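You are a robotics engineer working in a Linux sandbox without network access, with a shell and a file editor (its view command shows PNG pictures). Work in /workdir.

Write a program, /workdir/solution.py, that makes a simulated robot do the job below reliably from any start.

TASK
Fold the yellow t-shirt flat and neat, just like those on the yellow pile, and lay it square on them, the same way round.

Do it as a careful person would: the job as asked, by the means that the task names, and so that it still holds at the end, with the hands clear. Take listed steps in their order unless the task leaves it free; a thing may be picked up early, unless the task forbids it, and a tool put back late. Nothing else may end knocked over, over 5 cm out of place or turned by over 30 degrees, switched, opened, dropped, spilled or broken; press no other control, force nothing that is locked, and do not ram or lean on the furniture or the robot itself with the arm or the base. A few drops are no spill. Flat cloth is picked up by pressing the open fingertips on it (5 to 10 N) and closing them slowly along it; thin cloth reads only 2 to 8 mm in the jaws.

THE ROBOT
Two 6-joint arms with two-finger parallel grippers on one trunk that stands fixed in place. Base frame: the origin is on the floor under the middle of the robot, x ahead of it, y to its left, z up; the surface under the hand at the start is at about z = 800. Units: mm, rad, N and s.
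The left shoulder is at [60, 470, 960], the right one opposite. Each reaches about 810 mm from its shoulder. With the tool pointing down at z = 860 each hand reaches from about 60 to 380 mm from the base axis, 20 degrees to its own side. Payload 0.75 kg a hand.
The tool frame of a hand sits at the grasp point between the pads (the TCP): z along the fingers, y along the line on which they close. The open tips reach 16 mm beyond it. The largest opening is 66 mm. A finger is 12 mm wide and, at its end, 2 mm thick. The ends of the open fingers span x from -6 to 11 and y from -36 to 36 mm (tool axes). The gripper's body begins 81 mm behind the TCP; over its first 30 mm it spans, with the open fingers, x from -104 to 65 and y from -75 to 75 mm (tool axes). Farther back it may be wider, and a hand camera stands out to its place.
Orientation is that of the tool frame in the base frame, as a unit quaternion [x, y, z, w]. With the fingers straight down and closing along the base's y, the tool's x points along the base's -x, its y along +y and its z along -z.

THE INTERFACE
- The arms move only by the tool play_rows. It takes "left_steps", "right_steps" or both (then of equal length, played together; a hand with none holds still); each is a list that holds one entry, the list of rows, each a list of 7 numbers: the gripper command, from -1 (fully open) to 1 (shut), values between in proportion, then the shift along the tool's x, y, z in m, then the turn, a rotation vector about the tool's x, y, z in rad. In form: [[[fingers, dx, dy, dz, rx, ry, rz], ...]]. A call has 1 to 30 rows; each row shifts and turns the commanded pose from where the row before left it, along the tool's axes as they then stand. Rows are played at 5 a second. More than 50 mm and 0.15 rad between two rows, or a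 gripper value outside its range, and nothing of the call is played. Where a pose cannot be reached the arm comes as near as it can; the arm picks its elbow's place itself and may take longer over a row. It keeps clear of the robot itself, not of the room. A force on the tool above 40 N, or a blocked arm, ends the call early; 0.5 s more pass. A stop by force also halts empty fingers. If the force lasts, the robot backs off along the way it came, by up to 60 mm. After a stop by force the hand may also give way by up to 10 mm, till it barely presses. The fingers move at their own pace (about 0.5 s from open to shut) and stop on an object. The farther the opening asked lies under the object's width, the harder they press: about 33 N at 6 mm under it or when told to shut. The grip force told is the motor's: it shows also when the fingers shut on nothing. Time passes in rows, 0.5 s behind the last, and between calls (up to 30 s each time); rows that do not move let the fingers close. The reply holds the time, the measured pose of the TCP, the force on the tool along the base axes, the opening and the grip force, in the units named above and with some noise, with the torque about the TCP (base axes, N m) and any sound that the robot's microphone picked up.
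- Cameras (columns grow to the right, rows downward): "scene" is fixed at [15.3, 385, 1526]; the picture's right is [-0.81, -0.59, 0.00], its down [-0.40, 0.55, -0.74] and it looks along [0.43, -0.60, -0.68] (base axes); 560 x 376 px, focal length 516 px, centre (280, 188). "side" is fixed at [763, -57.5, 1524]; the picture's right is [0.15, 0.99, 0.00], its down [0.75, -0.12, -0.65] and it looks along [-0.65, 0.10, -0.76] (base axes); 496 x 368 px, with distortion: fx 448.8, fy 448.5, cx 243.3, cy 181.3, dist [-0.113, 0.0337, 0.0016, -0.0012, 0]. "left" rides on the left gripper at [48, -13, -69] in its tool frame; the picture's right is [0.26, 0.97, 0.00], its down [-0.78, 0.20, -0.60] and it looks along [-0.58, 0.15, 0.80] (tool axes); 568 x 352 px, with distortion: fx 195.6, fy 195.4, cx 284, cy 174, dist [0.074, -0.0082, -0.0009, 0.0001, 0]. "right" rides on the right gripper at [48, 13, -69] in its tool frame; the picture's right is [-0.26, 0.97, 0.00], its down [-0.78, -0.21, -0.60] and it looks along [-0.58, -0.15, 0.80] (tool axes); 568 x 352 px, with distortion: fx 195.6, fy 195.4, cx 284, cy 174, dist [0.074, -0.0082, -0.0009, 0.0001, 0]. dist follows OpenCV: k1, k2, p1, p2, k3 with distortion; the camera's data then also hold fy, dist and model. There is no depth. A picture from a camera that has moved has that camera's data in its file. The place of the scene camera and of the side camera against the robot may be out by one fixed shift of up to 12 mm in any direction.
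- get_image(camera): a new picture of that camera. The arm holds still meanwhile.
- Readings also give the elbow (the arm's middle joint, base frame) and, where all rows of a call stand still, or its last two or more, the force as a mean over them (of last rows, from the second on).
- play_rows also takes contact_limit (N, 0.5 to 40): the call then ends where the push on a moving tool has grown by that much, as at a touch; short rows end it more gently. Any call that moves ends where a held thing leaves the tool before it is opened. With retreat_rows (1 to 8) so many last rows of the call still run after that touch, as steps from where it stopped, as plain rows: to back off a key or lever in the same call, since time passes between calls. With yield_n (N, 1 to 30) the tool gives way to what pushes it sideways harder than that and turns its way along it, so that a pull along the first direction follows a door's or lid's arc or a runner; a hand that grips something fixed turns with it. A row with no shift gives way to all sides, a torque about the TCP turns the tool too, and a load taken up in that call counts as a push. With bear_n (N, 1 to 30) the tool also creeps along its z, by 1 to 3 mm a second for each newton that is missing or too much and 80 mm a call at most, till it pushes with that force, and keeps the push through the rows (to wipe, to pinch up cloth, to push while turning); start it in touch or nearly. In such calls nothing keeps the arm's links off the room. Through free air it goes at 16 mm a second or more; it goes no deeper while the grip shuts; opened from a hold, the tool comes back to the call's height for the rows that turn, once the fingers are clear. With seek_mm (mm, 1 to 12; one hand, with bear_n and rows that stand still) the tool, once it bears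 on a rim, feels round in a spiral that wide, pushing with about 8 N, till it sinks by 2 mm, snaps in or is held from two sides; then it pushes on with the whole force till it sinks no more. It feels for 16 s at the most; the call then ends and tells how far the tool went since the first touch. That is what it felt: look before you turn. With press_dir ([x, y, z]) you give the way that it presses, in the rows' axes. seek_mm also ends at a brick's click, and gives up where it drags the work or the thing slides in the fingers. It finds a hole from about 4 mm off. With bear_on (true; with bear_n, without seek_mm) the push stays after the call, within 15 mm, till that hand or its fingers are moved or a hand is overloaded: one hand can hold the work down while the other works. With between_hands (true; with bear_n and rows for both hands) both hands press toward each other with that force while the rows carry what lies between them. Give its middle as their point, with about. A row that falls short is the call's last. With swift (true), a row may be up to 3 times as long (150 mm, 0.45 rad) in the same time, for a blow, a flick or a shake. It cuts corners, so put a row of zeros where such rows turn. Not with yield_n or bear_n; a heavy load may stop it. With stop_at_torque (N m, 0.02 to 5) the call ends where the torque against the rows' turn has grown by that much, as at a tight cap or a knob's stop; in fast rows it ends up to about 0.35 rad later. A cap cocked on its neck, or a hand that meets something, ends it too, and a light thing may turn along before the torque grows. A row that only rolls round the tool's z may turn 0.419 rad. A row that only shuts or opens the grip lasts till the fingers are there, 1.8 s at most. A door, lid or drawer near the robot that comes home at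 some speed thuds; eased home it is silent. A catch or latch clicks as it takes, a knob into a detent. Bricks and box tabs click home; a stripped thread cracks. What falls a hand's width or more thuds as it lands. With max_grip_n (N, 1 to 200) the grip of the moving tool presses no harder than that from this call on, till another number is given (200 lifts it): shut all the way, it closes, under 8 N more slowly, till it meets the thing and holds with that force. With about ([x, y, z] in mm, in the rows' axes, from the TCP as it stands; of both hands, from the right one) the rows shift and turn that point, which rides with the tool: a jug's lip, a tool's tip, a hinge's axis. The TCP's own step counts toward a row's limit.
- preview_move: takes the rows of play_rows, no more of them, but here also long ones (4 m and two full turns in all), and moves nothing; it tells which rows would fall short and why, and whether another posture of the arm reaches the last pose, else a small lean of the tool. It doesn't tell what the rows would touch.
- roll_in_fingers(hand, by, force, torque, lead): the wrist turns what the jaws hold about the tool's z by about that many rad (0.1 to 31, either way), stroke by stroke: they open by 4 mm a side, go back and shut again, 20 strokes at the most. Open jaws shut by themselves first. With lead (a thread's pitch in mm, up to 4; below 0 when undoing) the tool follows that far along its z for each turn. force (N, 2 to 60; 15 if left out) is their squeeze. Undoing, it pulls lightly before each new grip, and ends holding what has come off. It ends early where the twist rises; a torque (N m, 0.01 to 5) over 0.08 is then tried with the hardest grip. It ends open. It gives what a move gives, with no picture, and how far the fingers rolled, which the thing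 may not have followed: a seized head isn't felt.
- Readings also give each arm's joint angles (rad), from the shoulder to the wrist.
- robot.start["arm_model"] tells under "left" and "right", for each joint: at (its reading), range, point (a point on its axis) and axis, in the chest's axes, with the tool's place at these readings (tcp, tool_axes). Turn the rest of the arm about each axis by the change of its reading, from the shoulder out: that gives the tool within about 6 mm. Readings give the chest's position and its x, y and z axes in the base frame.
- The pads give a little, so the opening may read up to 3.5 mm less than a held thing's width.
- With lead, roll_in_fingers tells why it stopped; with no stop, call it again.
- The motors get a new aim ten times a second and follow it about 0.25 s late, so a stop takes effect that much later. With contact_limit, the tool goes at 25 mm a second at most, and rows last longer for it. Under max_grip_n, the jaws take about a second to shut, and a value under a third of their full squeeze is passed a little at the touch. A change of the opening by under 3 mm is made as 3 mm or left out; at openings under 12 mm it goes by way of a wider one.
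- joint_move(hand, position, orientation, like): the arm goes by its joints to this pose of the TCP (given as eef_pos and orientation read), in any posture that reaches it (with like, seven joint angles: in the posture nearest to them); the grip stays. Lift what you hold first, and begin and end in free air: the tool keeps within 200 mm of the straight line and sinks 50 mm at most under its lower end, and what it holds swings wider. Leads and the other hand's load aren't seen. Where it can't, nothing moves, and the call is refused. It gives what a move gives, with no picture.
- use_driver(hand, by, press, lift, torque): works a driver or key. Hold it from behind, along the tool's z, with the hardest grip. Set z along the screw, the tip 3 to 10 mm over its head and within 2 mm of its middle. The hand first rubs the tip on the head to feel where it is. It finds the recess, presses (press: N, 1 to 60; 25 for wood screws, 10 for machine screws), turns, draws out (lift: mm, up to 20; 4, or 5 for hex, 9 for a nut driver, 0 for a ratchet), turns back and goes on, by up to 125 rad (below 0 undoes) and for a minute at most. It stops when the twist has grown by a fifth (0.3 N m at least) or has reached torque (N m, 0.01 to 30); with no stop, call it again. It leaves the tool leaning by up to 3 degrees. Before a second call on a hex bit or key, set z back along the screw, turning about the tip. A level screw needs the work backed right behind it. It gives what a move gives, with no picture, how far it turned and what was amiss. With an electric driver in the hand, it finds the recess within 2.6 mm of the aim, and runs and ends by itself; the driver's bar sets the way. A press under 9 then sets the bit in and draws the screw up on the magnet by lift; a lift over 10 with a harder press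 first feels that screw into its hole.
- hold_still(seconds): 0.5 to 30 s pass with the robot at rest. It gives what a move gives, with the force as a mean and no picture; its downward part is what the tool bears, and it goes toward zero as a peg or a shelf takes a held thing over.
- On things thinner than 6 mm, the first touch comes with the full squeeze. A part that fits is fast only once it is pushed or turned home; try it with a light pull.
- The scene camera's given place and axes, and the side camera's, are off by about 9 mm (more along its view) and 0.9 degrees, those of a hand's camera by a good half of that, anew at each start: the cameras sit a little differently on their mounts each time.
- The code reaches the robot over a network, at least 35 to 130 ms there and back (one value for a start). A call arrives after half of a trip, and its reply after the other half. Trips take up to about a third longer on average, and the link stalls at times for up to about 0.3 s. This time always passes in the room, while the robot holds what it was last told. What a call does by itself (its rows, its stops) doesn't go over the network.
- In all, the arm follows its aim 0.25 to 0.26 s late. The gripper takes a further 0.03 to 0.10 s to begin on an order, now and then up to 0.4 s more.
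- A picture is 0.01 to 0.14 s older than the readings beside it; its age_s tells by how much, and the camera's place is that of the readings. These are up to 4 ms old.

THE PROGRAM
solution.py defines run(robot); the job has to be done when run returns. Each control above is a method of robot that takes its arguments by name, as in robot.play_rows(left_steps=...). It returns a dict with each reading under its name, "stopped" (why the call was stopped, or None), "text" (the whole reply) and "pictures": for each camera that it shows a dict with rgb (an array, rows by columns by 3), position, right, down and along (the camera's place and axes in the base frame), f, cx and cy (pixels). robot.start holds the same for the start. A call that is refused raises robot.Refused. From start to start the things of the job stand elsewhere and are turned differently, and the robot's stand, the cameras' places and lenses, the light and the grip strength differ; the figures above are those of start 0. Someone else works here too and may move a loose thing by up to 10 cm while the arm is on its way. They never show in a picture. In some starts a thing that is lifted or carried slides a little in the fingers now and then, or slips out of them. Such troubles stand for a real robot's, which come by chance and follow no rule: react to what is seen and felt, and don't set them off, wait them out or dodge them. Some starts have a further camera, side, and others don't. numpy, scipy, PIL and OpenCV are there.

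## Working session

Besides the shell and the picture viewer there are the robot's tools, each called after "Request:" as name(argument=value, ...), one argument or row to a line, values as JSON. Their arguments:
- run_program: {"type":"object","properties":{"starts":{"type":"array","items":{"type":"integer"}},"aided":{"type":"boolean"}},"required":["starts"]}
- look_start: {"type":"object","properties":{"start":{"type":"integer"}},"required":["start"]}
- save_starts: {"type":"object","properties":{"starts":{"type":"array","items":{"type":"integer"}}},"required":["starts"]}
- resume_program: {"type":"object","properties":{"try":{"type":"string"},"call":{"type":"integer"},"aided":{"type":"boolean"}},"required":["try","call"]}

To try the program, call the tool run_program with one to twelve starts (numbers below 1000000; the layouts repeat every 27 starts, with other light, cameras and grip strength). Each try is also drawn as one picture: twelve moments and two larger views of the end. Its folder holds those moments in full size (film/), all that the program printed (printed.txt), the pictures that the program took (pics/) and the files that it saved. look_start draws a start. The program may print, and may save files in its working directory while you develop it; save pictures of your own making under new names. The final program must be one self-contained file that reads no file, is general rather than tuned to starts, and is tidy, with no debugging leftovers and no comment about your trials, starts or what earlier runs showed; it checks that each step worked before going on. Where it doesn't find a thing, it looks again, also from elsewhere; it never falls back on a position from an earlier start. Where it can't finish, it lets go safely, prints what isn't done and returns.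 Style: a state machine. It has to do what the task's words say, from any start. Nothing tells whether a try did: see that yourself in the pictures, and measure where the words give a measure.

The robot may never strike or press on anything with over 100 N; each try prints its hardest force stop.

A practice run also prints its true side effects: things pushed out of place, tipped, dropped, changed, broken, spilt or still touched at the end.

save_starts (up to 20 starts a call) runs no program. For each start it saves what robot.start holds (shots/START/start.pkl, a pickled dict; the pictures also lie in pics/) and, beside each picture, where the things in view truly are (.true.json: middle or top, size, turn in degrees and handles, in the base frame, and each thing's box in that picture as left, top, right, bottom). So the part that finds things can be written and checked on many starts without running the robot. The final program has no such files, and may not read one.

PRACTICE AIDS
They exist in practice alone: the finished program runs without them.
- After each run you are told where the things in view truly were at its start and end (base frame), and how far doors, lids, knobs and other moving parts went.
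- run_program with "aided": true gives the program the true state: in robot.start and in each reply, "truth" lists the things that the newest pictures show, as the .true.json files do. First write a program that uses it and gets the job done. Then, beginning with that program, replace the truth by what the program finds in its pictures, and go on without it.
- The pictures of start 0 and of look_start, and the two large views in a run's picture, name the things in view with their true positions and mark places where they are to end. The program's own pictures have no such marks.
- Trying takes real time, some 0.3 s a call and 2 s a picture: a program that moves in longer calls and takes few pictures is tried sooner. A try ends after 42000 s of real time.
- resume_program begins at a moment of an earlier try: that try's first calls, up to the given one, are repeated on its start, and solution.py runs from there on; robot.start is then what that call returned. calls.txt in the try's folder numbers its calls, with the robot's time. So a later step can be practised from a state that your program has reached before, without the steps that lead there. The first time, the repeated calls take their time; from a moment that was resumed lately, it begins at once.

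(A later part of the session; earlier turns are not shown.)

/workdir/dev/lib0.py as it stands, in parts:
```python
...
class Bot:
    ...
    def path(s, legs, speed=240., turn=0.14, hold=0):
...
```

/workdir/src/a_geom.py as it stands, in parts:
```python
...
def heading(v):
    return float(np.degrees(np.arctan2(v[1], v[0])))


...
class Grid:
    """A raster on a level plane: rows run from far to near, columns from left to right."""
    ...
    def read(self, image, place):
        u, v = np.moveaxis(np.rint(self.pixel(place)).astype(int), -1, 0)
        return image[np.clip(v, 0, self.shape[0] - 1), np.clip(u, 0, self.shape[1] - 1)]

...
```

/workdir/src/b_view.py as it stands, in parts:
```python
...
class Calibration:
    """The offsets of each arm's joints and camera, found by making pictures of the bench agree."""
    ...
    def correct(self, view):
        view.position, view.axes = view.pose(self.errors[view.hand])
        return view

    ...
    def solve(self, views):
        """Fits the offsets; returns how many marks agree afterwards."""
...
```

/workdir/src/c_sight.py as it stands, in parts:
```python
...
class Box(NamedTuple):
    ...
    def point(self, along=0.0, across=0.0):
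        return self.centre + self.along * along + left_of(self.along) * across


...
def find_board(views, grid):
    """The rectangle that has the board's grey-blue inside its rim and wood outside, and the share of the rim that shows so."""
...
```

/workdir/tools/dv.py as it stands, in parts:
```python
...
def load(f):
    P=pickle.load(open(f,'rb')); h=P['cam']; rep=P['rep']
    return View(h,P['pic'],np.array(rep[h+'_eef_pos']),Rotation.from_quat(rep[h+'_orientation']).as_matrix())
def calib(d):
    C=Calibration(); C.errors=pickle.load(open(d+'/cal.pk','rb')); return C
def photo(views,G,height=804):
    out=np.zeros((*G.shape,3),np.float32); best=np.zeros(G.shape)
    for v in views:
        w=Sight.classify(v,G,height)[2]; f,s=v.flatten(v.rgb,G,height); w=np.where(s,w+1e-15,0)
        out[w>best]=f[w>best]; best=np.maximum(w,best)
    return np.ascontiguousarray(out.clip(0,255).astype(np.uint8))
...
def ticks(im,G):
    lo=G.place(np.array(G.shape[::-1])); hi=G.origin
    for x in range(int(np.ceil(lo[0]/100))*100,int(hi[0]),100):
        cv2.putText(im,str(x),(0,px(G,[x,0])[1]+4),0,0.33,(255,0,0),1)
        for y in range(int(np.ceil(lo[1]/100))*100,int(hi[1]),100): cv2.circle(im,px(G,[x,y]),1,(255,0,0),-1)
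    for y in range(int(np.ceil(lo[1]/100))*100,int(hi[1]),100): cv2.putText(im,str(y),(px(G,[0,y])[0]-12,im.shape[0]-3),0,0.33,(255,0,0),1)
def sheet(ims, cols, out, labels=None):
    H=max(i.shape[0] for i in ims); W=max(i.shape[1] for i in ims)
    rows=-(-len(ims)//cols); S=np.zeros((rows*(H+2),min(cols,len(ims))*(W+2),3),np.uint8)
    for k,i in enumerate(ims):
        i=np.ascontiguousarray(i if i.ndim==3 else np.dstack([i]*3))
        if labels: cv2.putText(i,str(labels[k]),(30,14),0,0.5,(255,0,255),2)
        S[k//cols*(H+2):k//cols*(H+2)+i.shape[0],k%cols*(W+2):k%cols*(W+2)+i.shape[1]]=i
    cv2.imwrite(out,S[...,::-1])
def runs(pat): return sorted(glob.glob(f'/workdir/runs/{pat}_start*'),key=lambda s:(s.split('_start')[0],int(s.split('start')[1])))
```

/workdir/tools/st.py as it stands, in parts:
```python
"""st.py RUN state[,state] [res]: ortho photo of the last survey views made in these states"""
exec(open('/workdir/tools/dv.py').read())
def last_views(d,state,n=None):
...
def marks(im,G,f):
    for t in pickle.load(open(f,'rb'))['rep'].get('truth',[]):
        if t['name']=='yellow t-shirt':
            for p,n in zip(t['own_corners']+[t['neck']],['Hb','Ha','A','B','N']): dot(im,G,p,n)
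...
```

View /workdir/view/a.png

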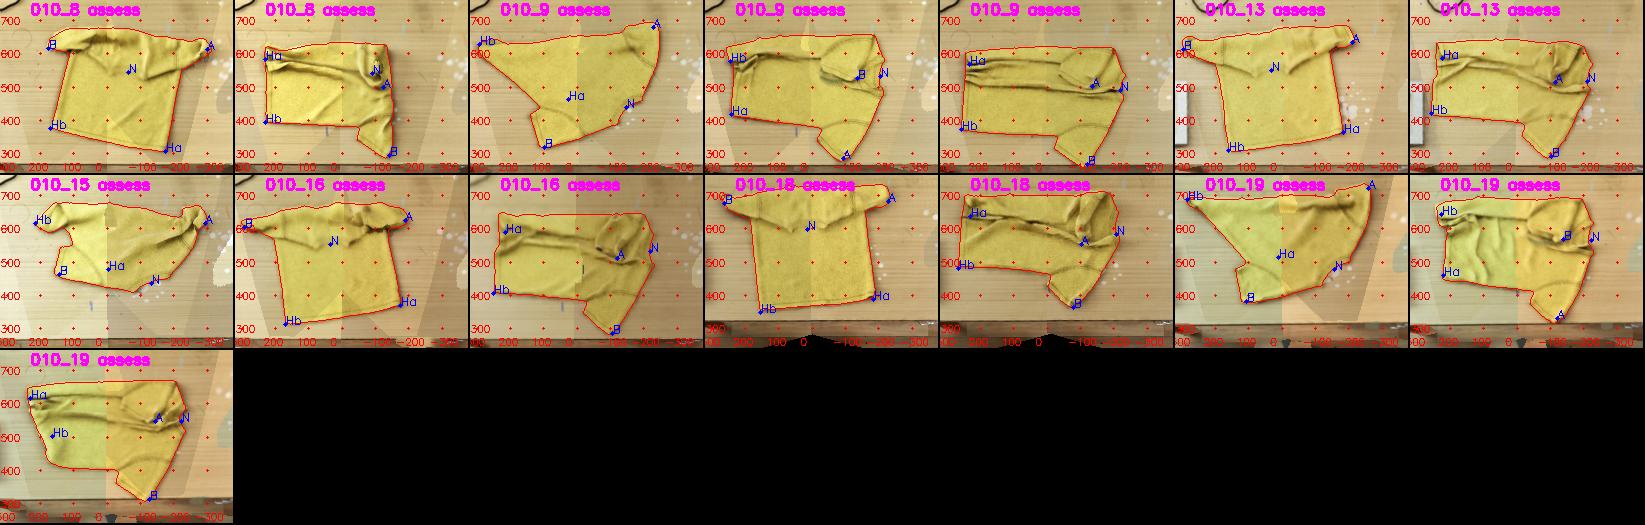

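```bash
cd /workdir && export OMP_NUM_THREADS=1 && ls runs/020_start9 && cat runs/020_start9/log.txt | cut -c1-220 && python3 - <<'E'
import pickle,glob
f=sorted(glob.glob('/workdir/runs/020_start9/v*.pkl'))[-1]
for t in pickle.load(open(f,'rb'))['rep']['truth']: print(t)
E
```

```text
cal.pk
calls.txt
film
film.png
k126_stack_side.png
k127_stack_scene.png
k128_stack_left.png
k129_stack_right.png
k132_stack_side.png
k133_stack_scene.png
k134_stack_left.png
k135_stack_right.png
log.txt
pics
printed.txt
s122_stack.pk
s136_inspect.pk
solution.py
v046_inspect_right.pkl
v047_inspect_right.pkl
v048_inspect_right.pkl
restored /workdir/runs/018_start9/s122_turn_over.pk 0.0
== stack call 122 t 161.2
   truth [[378, -21, 804], [492, -44, 809], [396, 58, 807], [475, 52, 814]] neck [400.0, -41.0, 802.0] open 0.28
  #123 rows=7 t=163.5 dt=2.3 wall=5
      l [312, -14, 849, -92, 10, 0] err=[-1.9  2.3 -3. ] F=[-1.3  3.1  0.3] open=45.8
      r [514, -32, 850, -2, 6, 10] err=[-1.9 -1.3 -1.5] F=[-5.2 -4.8 -0.2] open=46.0   
  #124 rows=13 t=166.7 dt=3.2 wall=63
      l [340, -12, 792, -92, 20, -1] err=[-2.2 -9.9 14.9] F=[-2.4 -0.4  9.7] open=6.5
      r [512, -5, 793, -2, 7, 20] err=[ 7.2  4.3 13.9] F=[ 2.6 -0.3 14.1] open=7.8   
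   spots {'left': array([340.1, -12.1]), 'right': array([506.3,  -4.2])}
  #125 rows=28 t=173.0 dt=6.3 wall=195
      l [268, -131, 1086, -94, 0, -62] err=[-3.7 -1.   1.4] F=[-3.2  3.6 -0.6] open=5.7
      r [268, -301, 1086, -94, -2, 0] err=[0.1 2.7 0.5] F=[2.4 3.1 0.8] open=5.2   
  #130 rows=1 t=174.3 dt=1.3 wall=233
      l [268, -131, 1086, -94, 0, -62] err=[-3.5 -1.2  1.8] F=[-3.   3.5 -1.4] open=5.7
      r [268, -301, 1086, -94, -2, 0] err=[-0.   2.5  0.5] F=[1.9 2.4 0.1] open=5.2   
  #131 rows=21 t=179.2 dt=4.9 wall=363
      l [477, -131, 876, -13, 0, -62] err=[-2.4 -3.9  4.5] F=[-6.2  4.5  1.4] open=5.7
      r [477, -301, 887, -94, -25, 0] err=[ 1.1  2.2 -0.2] F=[-5.2 -1.  -0.5] open=5.2   
  #136 rows=8 t=181.9 dt=2.7 wall=412
      l [499, -43, 954, -13, 0, -62] err=[-0.3 -3.4  0.8] F=[ 4.8 -4.3 -1. ] open=23.7
      r [511, -301, 985, -94, 0, 0] err=[ 2.2  1.4 -1.6] F=[4.4 2.3 1.4] open=30.2   
== inspect call 136 t 181.9
   truth [[481, -182, 863], [510, -274, 872], [385, -192, 863], [376, -249, 856]] neck [489.0, -207.0, 860.0] open 0.27
  #137 rows=13 t=185.1 dt=3.2 wall=418
      l [288, 440, 1100, 0, 0, 0] err=[-3.5 -0.9 -4.3] F=[ 2.3 -0.5  1. ] open=65.5
      r [290, -217, 1150, 0, 0, 0] err=[-1.5 -2.3  2.6] F=[ 0.3 -0.9 -0.8] open=66.0   
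  #139 rows=7 t=187.3 dt=2.2 wall=423
      r [410, -292, 1150, 90, 0, 0] err=[ 0.1 -0.3 -1. ] F=[-2.9 -1.6 -3. ] open=66.0   
  #141 rows=12 t=190.4 dt=3.1 wall=429
      r [410, -182, 1150, -80, 3, 3] err=[1.2 0.4 1.1] F=[-3.6 -2.7 -3.4] open=66.0   
   board [ 400. -217.] -1.5000000000000002 0.7173964977264404 [403.0, -218.0, 804.0] -91.0
{'name': 'yellow t-shirt', 'centre': [382.0, -209.0, 865.0], 'corners': [[285.0, -103.0, 860.0], [289.0, -311.0, 871.0], [517.0, -307.0, 853.0], [502.0, -118.0, 864.0]], 'top_z': 891.0, 'own_corners': [[481.0, -182.0, 863.0], [510.0, -274.0, 872.0], [385.0, -192.0, 863.0], [376.0, -249.0, 856.0]], 'lies_open': 0.27, 'neck': [489.0, -207.0, 860.0]}
{'name': 'folded yellow t-shirt', 'centre': [406.0, -209.0, 840.0], 'size': [215.0, 244.0, 21.0], 'yaw': -89.0, 'tilt': 0, 'foot_top_z': [830.0, 850.0]}
{'name': 'unstapled canvas', 'centre': [420.0, 500.0, 810.0], 'size': [240.0, 180.0, 20.0], 'yaw': 90.0, 'tilt': 180, 'foot_top_z': [800.0, 820.0]}
{'name': 'folded yellow t-shirt', 'centre': [403.0, -217.0, 819.0], 'size': [215.0, 244.0, 21.0], 'yaw': -91.0, 'tilt': 0, 'foot_top_z': [807.0, 831.0]}
{'name': 'shirt board', 'centre': [403.0, -218.0, 804.0], 'size': [270.0, 310.0, 9.0], 'yaw': -91.0, 'tilt': 0, 'foot_top_z': [800.0, 809.0]}
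{'name': 'staple gun lever', 'centre': [625.0, 527.0, 937.0], 'handles': [[581.0, 520.0, 959.0]], 'moves': 'turns', 'axis': [0.17, -0.98, 0.0], 'pivot': [699.0, 540.0, 908.0], 'now': -0.0, 'shut_open': [0.0, 22.0]}
```

```bash
cd /workdir && cat runs/013_start9/log.txt | cut -c1-200 | head -120
```

```text
restored /workdir/runs/010_start9/s063_lay_flat.pk 1.2600000000000748
== lay_flat call 63 t 81.4
   truth [[578, 245, 806], [419, 241, 812], [287, -93, 808], [526, -136, 812]] neck [532.0, -205.0, 802.0] open 0.69
  #64 rows=4 t=83.0 dt=1.6 wall=635
      l [415, 220, 845, -100, 0, 0] err=[-3.4 -1.4  8.5] F=[ 0.1 -1.5  0.6] open=49.9
      r [283, -87, 845, 90, 0, 0] err=[-0.3 -2.   2.6] F=[ 0.4 -0.3  1.1] open=49.7  
  #65 rows=10 t=85.6 dt=2.6 wall=661
      l [422, 220, 792, -100, 0, 0] err=[ 0.1 -4.2 11.3] F=[-5.8  4.3 14.4] open=3.4
      r [291, -89, 792, 90, 0, 0] err=[ 2.1  4.4 10.4] F=[-4.1 -4.8 14.2] open=2.6  
  #66 rows=11 t=88.6 dt=3.0 wall=699
      l [380, 138, 1320, -90, 41, -22] err=[3.4 4.5 2.9] F=[-2.6  3.  -6.8] open=2.9
      r [463, -209, 1320, 99, 45, 16] err=[-7.7  5.7  2.3] F=[-2.9 -1.5 -2.7] open=2.6  
  #68 rows=27 t=94.8 dt=6.2 wall=772
      l [632, 215, 826, -90, 30, 0] err=[-1.3 -1.6 -1.9] F=[ 5.2 -2.9 -1.3] open=2.9
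      r [548, -132, 830, 99, 30, 0] err=[-0.1  1.7 -0.1] F=[ 4.2  3.3 -1. ] open=2.6  
  #70 rows=5 t=96.5 dt=1.7 wall=788
      l [602, 215, 914, -90, 30, 0] err=[ 0.2  0.2 -2.1] F=[-1.6 -0.6 -2.4] open=29.9
      r [518, -132, 918, 99, 30, 0] err=[-0.5  3.4 -1.7] F=[-0.2 -0.6 -1.9] open=29.6  
== assess call 70 t 96.5
   truth [[349, 231, 805], [613, 232, 815], [534, -133, 816], [270, -152, 802]] neck [539.0, -237.0, 802.0] open 0.84
  #71 rows=8 t=98.8 dt=2.3 wall=792
      l [258, 135, 1165, 0, 2, -3] err=[4.3 2.2 1.6] F=[-1.4  4.5 -3.7] open=65.8
      r [258, -135, 1165, 0, 2, 3] err=[ 7.1  4.  -6. ] F=[-0.2 -0.4 -2. ] open=65.5  
  #74 rows=7 t=101.2 dt=2.4 wall=798
      l [378, 200, 1115, -90, 4, -3] err=[-1.5 -0.   3. ] F=[ 0.6 -1.4  1.5] open=65.8
      r [378, -200, 1115, 90, 4, 3] err=[ 2.3 -0.1  2.1] F=[1.3 0.5 1.9] open=65.5  
== fold_near call 76 t 101.2
   truth [[349, 231, 805], [613, 232, 815], [534, -133, 816], [270, -152, 802]] neck [539.0, -237.0, 802.0] open 0.84
  #77 rows=4 t=103.1 dt=1.9 wall=804
      l [350, 207, 845, -90, 0, 0] err=[-2.7  0.2  6. ] F=[ 0.9 -0.8  1.1] open=50.4
      r [269, -142, 845, 106, 0, 0] err=[5.3 0.1 3.8] F=[-0.3  0.9  0.4] open=50.4  
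  #78 rows=10 t=105.7 dt=2.6 wall=831
      l [357, 210, 792, -90, 0, 0] err=[-0.6 -6.1 11.1] F=[-5.1  4.6 18.2] open=3.9
      r [277, -142, 792, 106, 0, 0] err=[ 3.7  4.9 10.3] F=[-3.5 -5.  16.6] open=3.1  
  #79 rows=6 t=107.5 dt=1.8 wall=857
      l [258, 130, 825, -91, 0, 0] err=[-0.9 -0.4  2.1] F=[-1.6  2.4  1. ] open=2.3
      r [169, -210, 845, 105, 0, 0] err=[ 1.4  1.9 -0.4] F=[ 1.5  2.7 -0.5] open=3.1  
  #82 rows=12 t=110.9 dt=3.4 wall=897
      l [383, 130, 827, -89, -30, 0] err=[-1.1 -2.4  0.7] F=[-4.8  2.9  0. ] open=2.3
      r [475, -210, 827, 75, -30, 0] err=[3.9 5.2 2.1] F=[-6.2 -3.2  0.1] open=2.9  
  #85 rows=5 t=112.7 dt=1.8 wall=920
      l [413, 130, 915, -89, -30, 0] err=[-5.5 -1.1  1.7] F=[-0.3  1.1  0.5] open=30.4
      r [505, -210, 915, 75, -21, 5] err=[0.6 1.  1.2] F=[6.5 2.8 0.6] open=29.9  
== check_strip call 85 t 112.7
   truth [[390, 156, 817], [490, 162, 815], [410, -203, 809], [487, -207, 815]] neck [420.0, -302.0, 802.0] open 0.56
  #86 rows=7 t=114.8 dt=2.1 wall=923
      l [258, 135, 1165, 0, 2, -3] err=[-2.6 -1.9  3.1] F=[-0.4  0.5 -2.4] open=65.5
      r [258, -135, 1165, 0, 2, 3] err=[ 0.6 -0.4  2.9] F=[ 0.5  0.1 -1.4] open=65.8  
  #89 rows=7 t=117.2 dt=2.4 wall=929
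      l [378, 200, 1115, -90, 4, -3] err=[ 3.1 -2.4  2.7] F=[0.2 0.  2.3] open=65.5
      r [378, -200, 1115, 90, 4, 3] err=[1.4 2.9 0.6] F=[-1.3 -0.2  1.1] open=65.8  
== fold_half call 91 t 117.2
   truth [[390, 156, 817], [490, 162, 815], [410, -203, 809], [487, -207, 815]] neck [420.0, -302.0, 802.0] open 0.56
  #92 rows=7 t=120.2 dt=3.0 wall=936
      l [503, 170, 845, 1, 0, 0] err=[-0.9 -4.2  2.9] F=[ 0.6 -1.6  2.2] open=49.9
      r [330, 158, 848, 41, 22, 20] err=[1.4 4.1 4.9] F=[-0.3  1.6  0.8] open=49.4  
  #93 rows=10 t=122.9 dt=2.7 wall=970
      l [500, 156, 792, 1, 0, 0] err=[ 3.5 -0.4 13.1] F=[-6.   5.5 12.6] open=3.1
      r [340, 143, 795, 41, 22, 20] err=[ 1.  10.5 13.2] F=[ 1.1  8.4 10.5] open=3.9  
  #94 rows=10 t=125.5 dt=2.6 wall=1011
      l [505, 240, 1070, 0, 0, 0] err=[-2.1 -1.9 -0.7] F=[-6.4  4.1 -3.1] open=3.1
      r [345, 240, 1070, 0, 37, 57] err=[ 3.7 -0.8  0.7] F=[-1.2 -6.4 -0.7] open=3.9  
  #98 rows=13 t=129.1 dt=3.6 wall=1067
      l [505, 27, 838, 1, 7, -7] err=[ 1.1 -0.9  3.1] F=[ 0.6 -1.   0.9] open=3.1
      r [345, 27, 838, -39, 22, 20] err=[1.2 1.3 1.2] F=[ 1.5  4.9 -1. ] open=3.6  
  #102 rows=5 t=131.1 dt=2.0 wall=1097
      l [505, -3, 926, 1, 14, -14] err=[ 2.   0.  -1.1] F=[ 3.6 -3.6  0.4] open=30.2
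      r [345, -3, 926, -39, 22, 20] err=[0.6 1.4 1.6] F=[ 0.2  0.6 -1.4] open=29.6  
== check_pack call 102 t 131.1
   truth [[372, 25, 809], [505, 2, 817], [394, 48, 808], [472, 44, 814]] neck [400.0, -51.0, 802.0] open 0.31
  #103 rows=5 t=132.7 dt=1.6 wall=1100
      l [258, 135, 1165, 0, 2, -3] err=[-1.7  2.5  1.4] F=[ 0.4 -0.4 -2.5] open=66.0
      r [258, -135, 1165, 0, 2, 3] err=[-1.8  0.3  2. ] F=[-2.5 -2.1 -3.5] open=65.5  
  #106 rows=7 t=135.1 dt=2.4 wall=1106
      l [378, 200, 1115, -90, 4, -3] err=[-0.3  0.6  1.7] F=[-0.6 -0.2  0.5] open=66.0
      r [378, -200, 1115, 90, 4, 3] err=[-1.3  0.6 -0. ] F=[-0.1  0.8  0.5] open=65.5  
== fetch_pile call 108 t 135.1
   truth [[372, 25, 809], [505, 2, 817], [394, 48, 808], [472, 44, 814]] neck [400.0, -51.0, 802.0] open 0.31
  #109 rows=13 t=138.8 dt=3.7 wall=1114
      l [288, 440, 1100, 0, 0, 0] err=[ 0.3 -2.4 -4. ] F=[ 2.5 -0.3  1.5] open=66.0
      r [390, -560, 1150, 0, 0, 0] err=[-0.2 -2.8 -0.7] F=[-3.8  1.2 -2.6] open=65.5  
  #111 rows=7 t=140.9 dt=2.1 wall=1119
      r [510, -635, 1150, 90, 9, -3] err=[ 0.6 -3.5 -4.8] F=[ 0.4 -0.8  2.1] open=65.5  
  #113 rows=12 t=144.0 dt=3.1 wall=1125
      r [510, -525, 1150, -80, 4, 0] err=[ 3.2 -2.9 -2.2] F=[ 0.9 -0.5  1.4] open=65.5  
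   board [481.0, -589.0, 804.0] -80.0 top [481.0, -582.0, 840.0] -79.0
  #115 rows=28 t=150.4 dt=6.4 wall=1144
      r [423, -380, 808, -90, 0, 0] err=[3.3 3.6 0.3] F=[ 3.4  0.7 -0.5] open=65.5  
  #116 rows=2 t=151.4 dt=1.0 wall=1146
      r [423, -380, 930, -90, 0, 0] err=[-0.5  3.7 -0.2] F=[ 0.2 -0.6 -2.3] open=65.5  
  #117 rows=7 t=153.4 dt=2.0 wall=1150
      r [308, -217, 1150, 0, 0, 0] err=[ 2.2 -0.8  1.7] F=[-2.3 -2.8 -2.8] open=65.5  
  #119 rows=7 t=155.6 dt=2.2 wall=1155
      r [428, -292, 1150, 90, 0, 0] err=[ 2.4 -1.4 -0.7] F=[-4.5 -2.8 -3.9] open=65.5  
  #121 rows=12 t=158.7 dt=3.1 wall=1161
      r [428, -182, 1150, -80, 5, 4] err=[4.3 0.4 1.3] F=[-2.8 -2.5 -3.3] open=65.5  
   board [424.0, -217.0, 804.0] -91.0 top [425.0, -210.0, 840.0] -89.0
== stack call 122 t 158.7
   truth [[372, 25, 809], [505, 2, 817], [394, 48, 808], [472, 44, 814]] neck [400.0, -51.0, 802.0] open 0.31
  #123 rows=9 t=161.3 dt=2.6 wall=1167
      l [334, -53, 849, 0, 36, 0] err=[-1.5  2.2 -3.4] F=[-1.9  5.1 -0.3] open=51.7
      r [515, -34, 846, 40, 9, 8] err=[ 3.8  5.5 20.7] F=[2.7 2.  1.2] open=51.7  
  #124 rows=10 t=164.0 dt=2.7 wall=1211
      l [332, -34, 796, 0, 36, 0] err=[ -0.3 -13.1  14. ] F=[ 2.  -8.  14.3] open=0.0
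      r [502, -24, 793, 40, 9, 8] err=[ 6.1  7.1 26.9] F=[-0.5 -0.7  0.9] open=0.0  
TROUBLE the left hand holds no cloth
```

View /workdir/runs/020_start9/film.png

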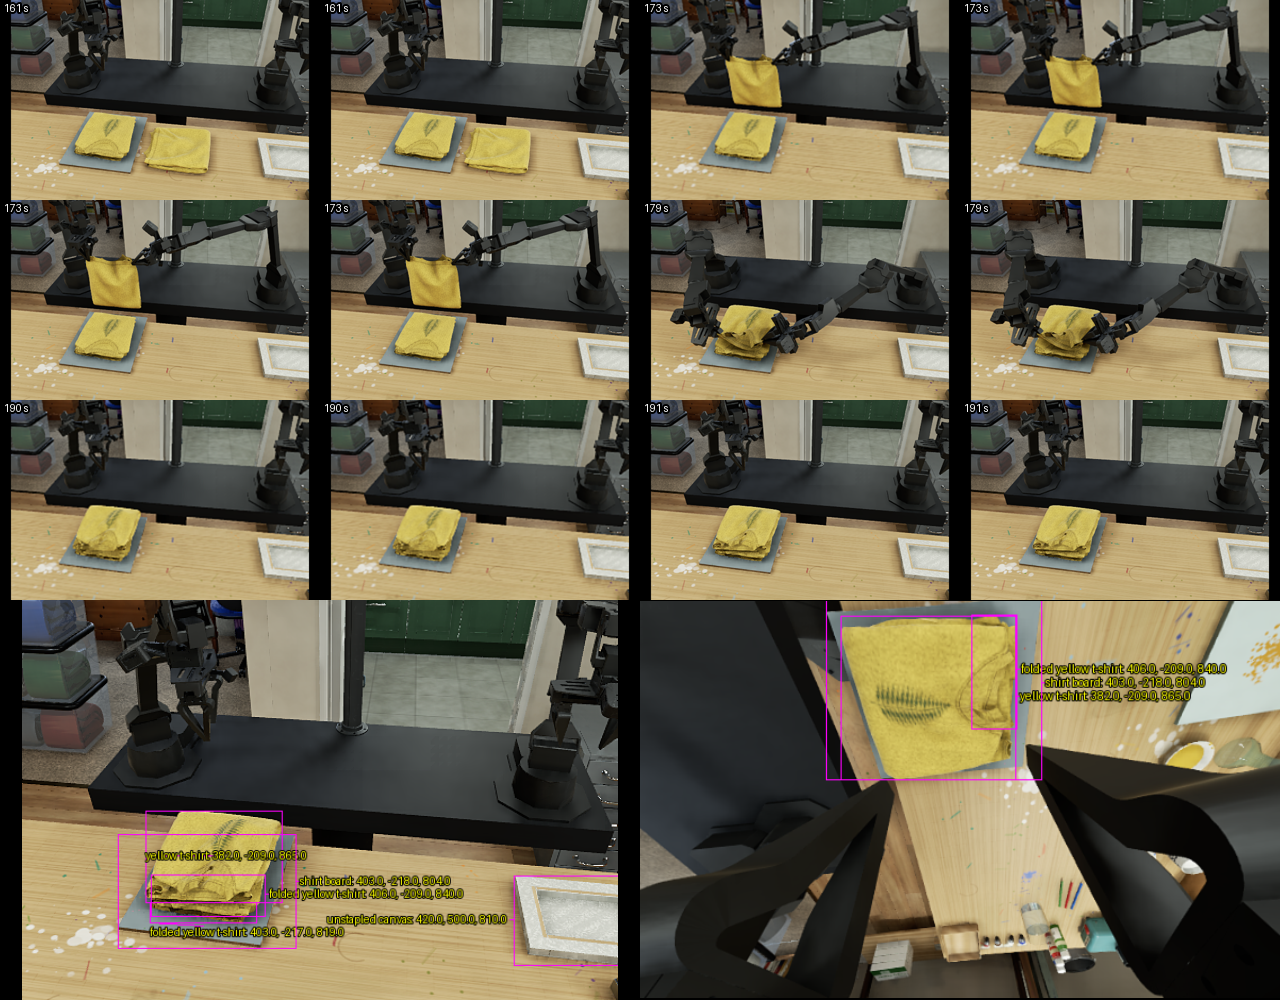

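```bash
cd /workdir && export OMP_NUM_THREADS=1 && cat tools/mont.py tools/crop.py; python3 tools/mont.py view/b.png 3 1 runs/020_start9/k12[6-9]*.png runs/020_start9/k13*.png runs/020_start9/pics/*right.png | head; ls runs/020_start9/pics
```

```text
import sys, cv2, numpy as np, pickle
# mont.py out cols scale files...
out, cols, sc = sys.argv[1], int(sys.argv[2]), float(sys.argv[3])
ims=[]
for f in sys.argv[4:]:
    im = pickle.load(open(f,'rb'))['pic']['rgb'][...,::-1].copy() if f.endswith('pkl') else cv2.imread(f)
    im = cv2.resize(im,None,fx=sc,fy=sc,interpolation=cv2.INTER_CUBIC if sc>1 else cv2.INTER_AREA)
    cv2.putText(im,f.split('/')[-1].rsplit('.',1)[0],(4,16),0,0.55,(0,0,255),2); ims.append(im)
H=max(i.shape[0] for i in ims); W=max(i.shape[1] for i in ims)
rows=-(-len(ims)//cols); S=np.zeros((rows*H,cols*W,3),np.uint8)
for k,i in enumerate(ims): S[k//cols*H:k//cols*H+i.shape[0],k%cols*W:k%cols*W+i.shape[1]]=i
cv2.imwrite(out,S)
"""crop.py out cols scale x0,y0,x1,y1 files"""
import sys,cv2,numpy as np,os
out,cols,sc=sys.argv[1],int(sys.argv[2]),float(sys.argv[3]); x0,y0,x1,y1=eval(sys.argv[4]); ims=[]
for f in sys.argv[5:]:
    im=cv2.resize(cv2.imread(f)[y0:y1,x0:x1],None,fx=sc,fy=sc,interpolation=cv2.INTER_CUBIC); cv2.putText(im,f.split('/')[-2][:3]+f.split('start')[1].split('/')[0].rjust(3,'_')+' '+os.path.basename(f)[:-4],(3,14),0,.5,(0,0,255),1); ims.append(im)
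ims+=[ims[0]*0]*(-len(ims)%cols); cv2.imwrite(out,np.vstack([np.hstack(ims[i:i+cols]) for i in range(0,len(ims),cols)]))
150_right.json
150_right.png
155_side.json
155_side.png
156_scene.json
156_scene.png
157_left.json
157_left.png
158_right.json
158_right.png
161_side.json
161_side.png
162_scene.json
162_scene.png
163_left.json
163_left.png
164_right.json
164_right.png
167_right.json
167_right.png
169_right.json
169_right.png
172_right.json
172_right.png
```

```bash
cd /workdir && export OMP_NUM_THREADS=1 && cat > /tmp/t1.py <<'E'
exec(open('/workdir/tools/st.py').read().split("if __name__")[0])
ims=[]
for d,st,h in (('runs/016_start9','fetch_pile',850),('runs/020_start9','inspect',868)):
    C=calib(d); F=sorted(glob.glob(f'{d}/v*_{st}_*.pkl'))[-3:]
    V=[C.correct(load(f)) for f in F]; G=Grid(240,580,-380,-50,0.6)
    im=photo(V,G,h); ticks(im,G); marks(im,G,F[-1]); ims.append(im)
    for v in V[1:2]: ims.append(photo([v],G,h))
sheet(ims,4,'/workdir/view/a.png')
E
python3 /tmp/t1.py
```

```text
(no output)
```

View /workdir/view/a.png

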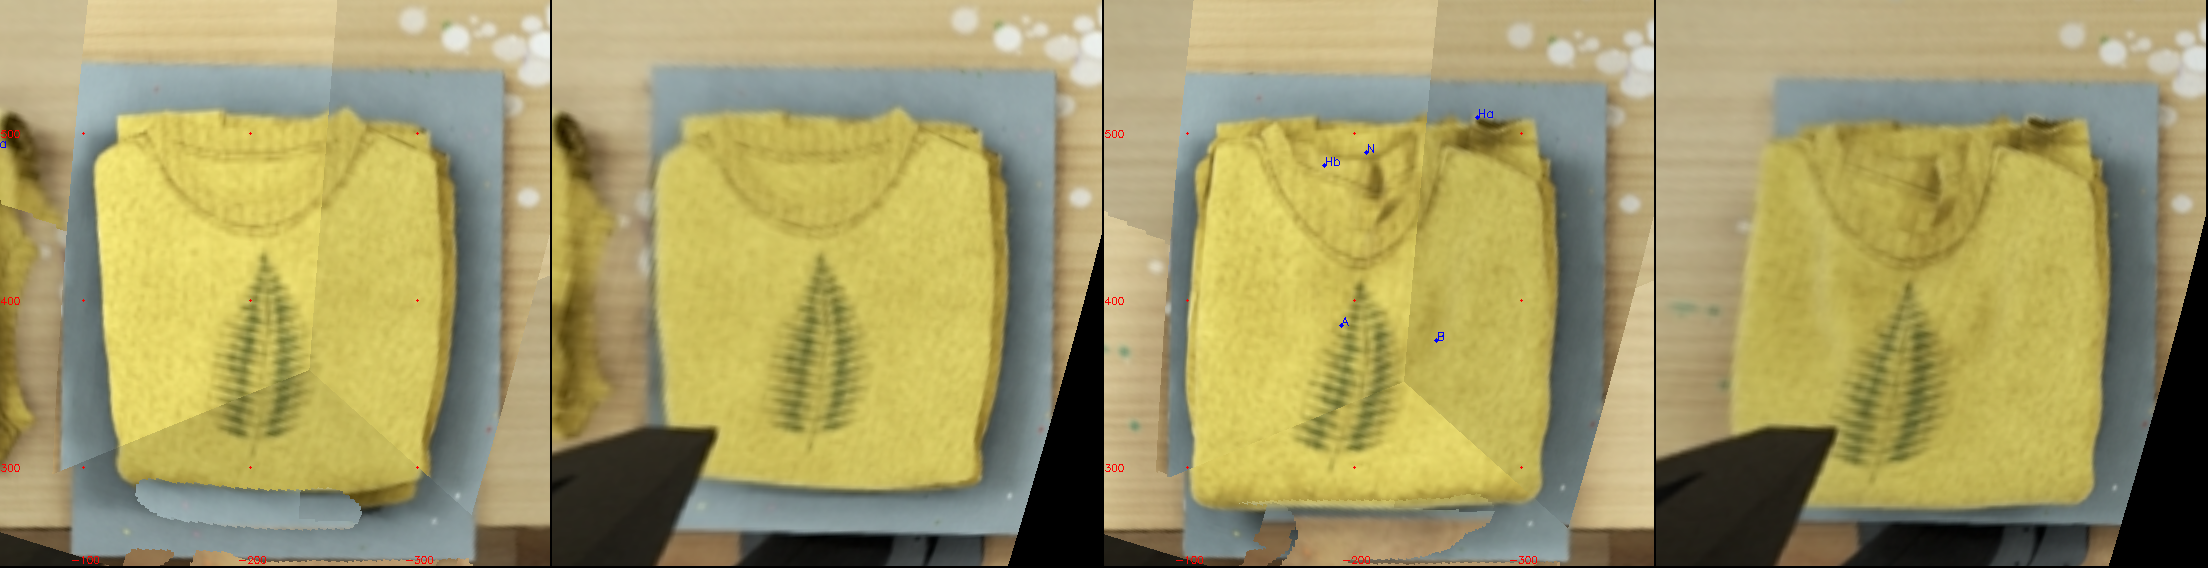

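```bash
cd /workdir && export OMP_NUM_THREADS=1 && cat > /tmp/t2.py <<'E'
exec(open('/workdir/tools/dv.py').read())
ims=[];lab=[]
for d in runs('009')+runs('010')+runs('012'):
    if not os.path.exists(d+'/cal.pk'): continue
    C=calib(d); F=sorted(glob.glob(d+'/v*_calibrate_*.pkl'))
    if len(F)<12: continue
    V=[C.correct(load(f)) for f in F]
    G=Grid(250,820,-900,-250,2.0)
    t=time.time(); b,m=find_board(V,G); dt=time.time()-t
    tr=[t for f in F for t in pickle.load(open(f,'rb'))['rep'].get('truth',[]) if 'board' in t['name']]
    print(d.split('/')[-1],b.centre,heading(b.along).__round__(),round(m,2),tr and (tr[-1]['centre'],tr[-1]['yaw']+90),'maxy',max(b.point(u*155,v*135)[1] for u in(1,-1) for v in (1,-1)).round(),round(dt,1))
    G2=Grid(b.centre[0]-170,b.centre[0]+170,b.centre[1]-170,b.centre[1]+170,1.5)
    ims.append(photo(V,G2,850)); lab.append(d.split('/')[-1].replace('start',''))
sheet(ims,7,'/workdir/view/a.png',lab)
E
python3 /tmp/t2.py
```

```text
009_start0 [ 484. -580.] 14 0.74 ([476.0, -585.0, 804.0], 14.0) maxy -413.0 1.5
009_start1 [ 490. -480.] 6 0.63 ([480.0, -482.0, 804.0], 6.0) maxy -330.0 1.5
009_start2 [ 526. -574.] 12 0.8 ([517.0, -577.0, 804.0], 11.0) maxy -410.0 1.5
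009_start4 [ 492. -574.] 15 0.85 ([491.0, -567.0, 804.0], 15.0) maxy -403.0 1.4
009_start5 [ 522. -572.] 9 0.82 ([527.0, -568.0, 804.0], 10.0) maxy -414.0 1.4
009_start7 [ 524. -598.] -3 0.74 ([529.0, -598.0, 804.0], -3.0) maxy -455.0 1.4
009_start11 [ 480. -622.] -18 0.77 ([480.0, -619.0, 804.0], -18.0) maxy -446.0 1.3
009_start18 [ 534. -650.] 12 0.73 ([528.0, -647.0, 804.0], 11.0) maxy -486.0 1.3
010_start8 [ 518. -572.] -9 0.8 ([523.0, -573.0, 804.0], -9.0) maxy -414.0 1.3
010_start9 [ 478. -586.] 10 0.8 ([481.0, -589.0, 804.0], 10.0) maxy -425.0 1.4
010_start13 [ 464. -686.] -2 0.74 ([467.0, -686.0, 804.0], -1.0) maxy -547.0 1.3
010_start14 [ 484. -578.] 3 0.85 ([491.0, -571.0, 804.0], 4.0) maxy -435.0 1.3
010_start15 [ 500. -568.] -18 0.8 ([494.0, -575.0, 804.0], -19.0) maxy -392.0 1.4
010_start16 [ 486. -572.] 18 0.85 ([487.0, -570.0, 804.0], 18.0) maxy -396.0 1.3
010_start18 [ 534. -650.] 12 0.73 ([528.0, -647.0, 804.0], 11.0) maxy -486.0 1.3
010_start19 [ 524. -642.] -9 0.67 ([522.0, -648.0, 804.0], -9.0) maxy -484.0 1.4
```

View /workdir/view/a.png

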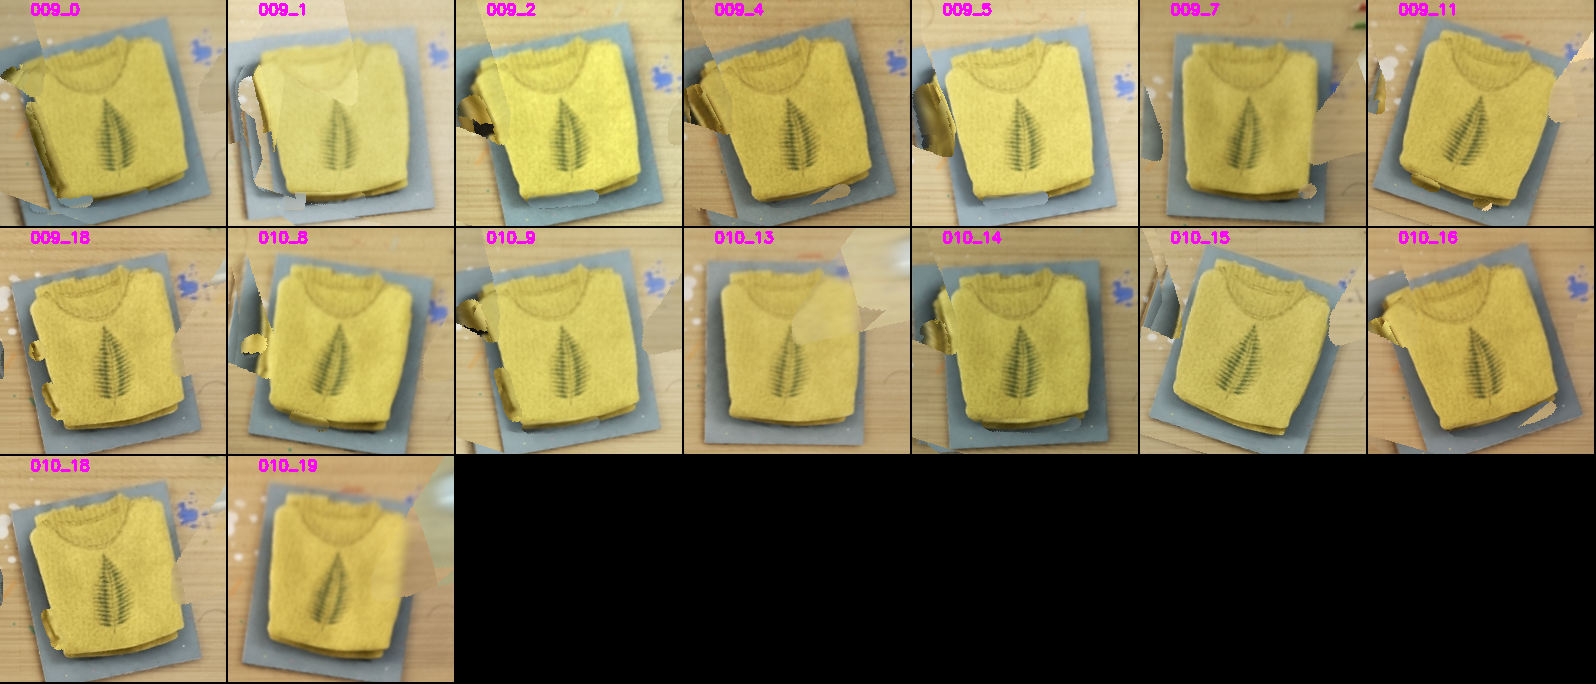

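```bash
cd /workdir && export OMP_NUM_THREADS=1 && cat > /tmp/t3.py <<'E'
exec(open('/workdir/tools/dv.py').read())
for d in runs('009')[:4]+runs('010'):
    F=sorted(glob.glob(d+'/v*_calibrate_*.pkl'))
    if len(F)<12: continue
    V=[load(f) for f in F]; C=Calibration(); t=time.time(); print(d.split('/')[-1],C.solve(V),round(time.time()-t,1))
E
python3 /tmp/t3.py; python3 tools/seq.py 013 all assess,check_strip,check_pack 1.2 "(240,700,-360,300)"
```

```text
009_start0 1708 4.3
009_start1 1585 4.3
009_start2 1594 4.0
009_start4 1474 3.8
010_start8 1437 3.7
010_start9 1599 4.1
010_start13 1015 3.7
010_start14 1585 4.1
010_start15 1179 3.7
010_start16 1459 4.0
010_start18 1440 3.8
010_start19 1099 3.9
```

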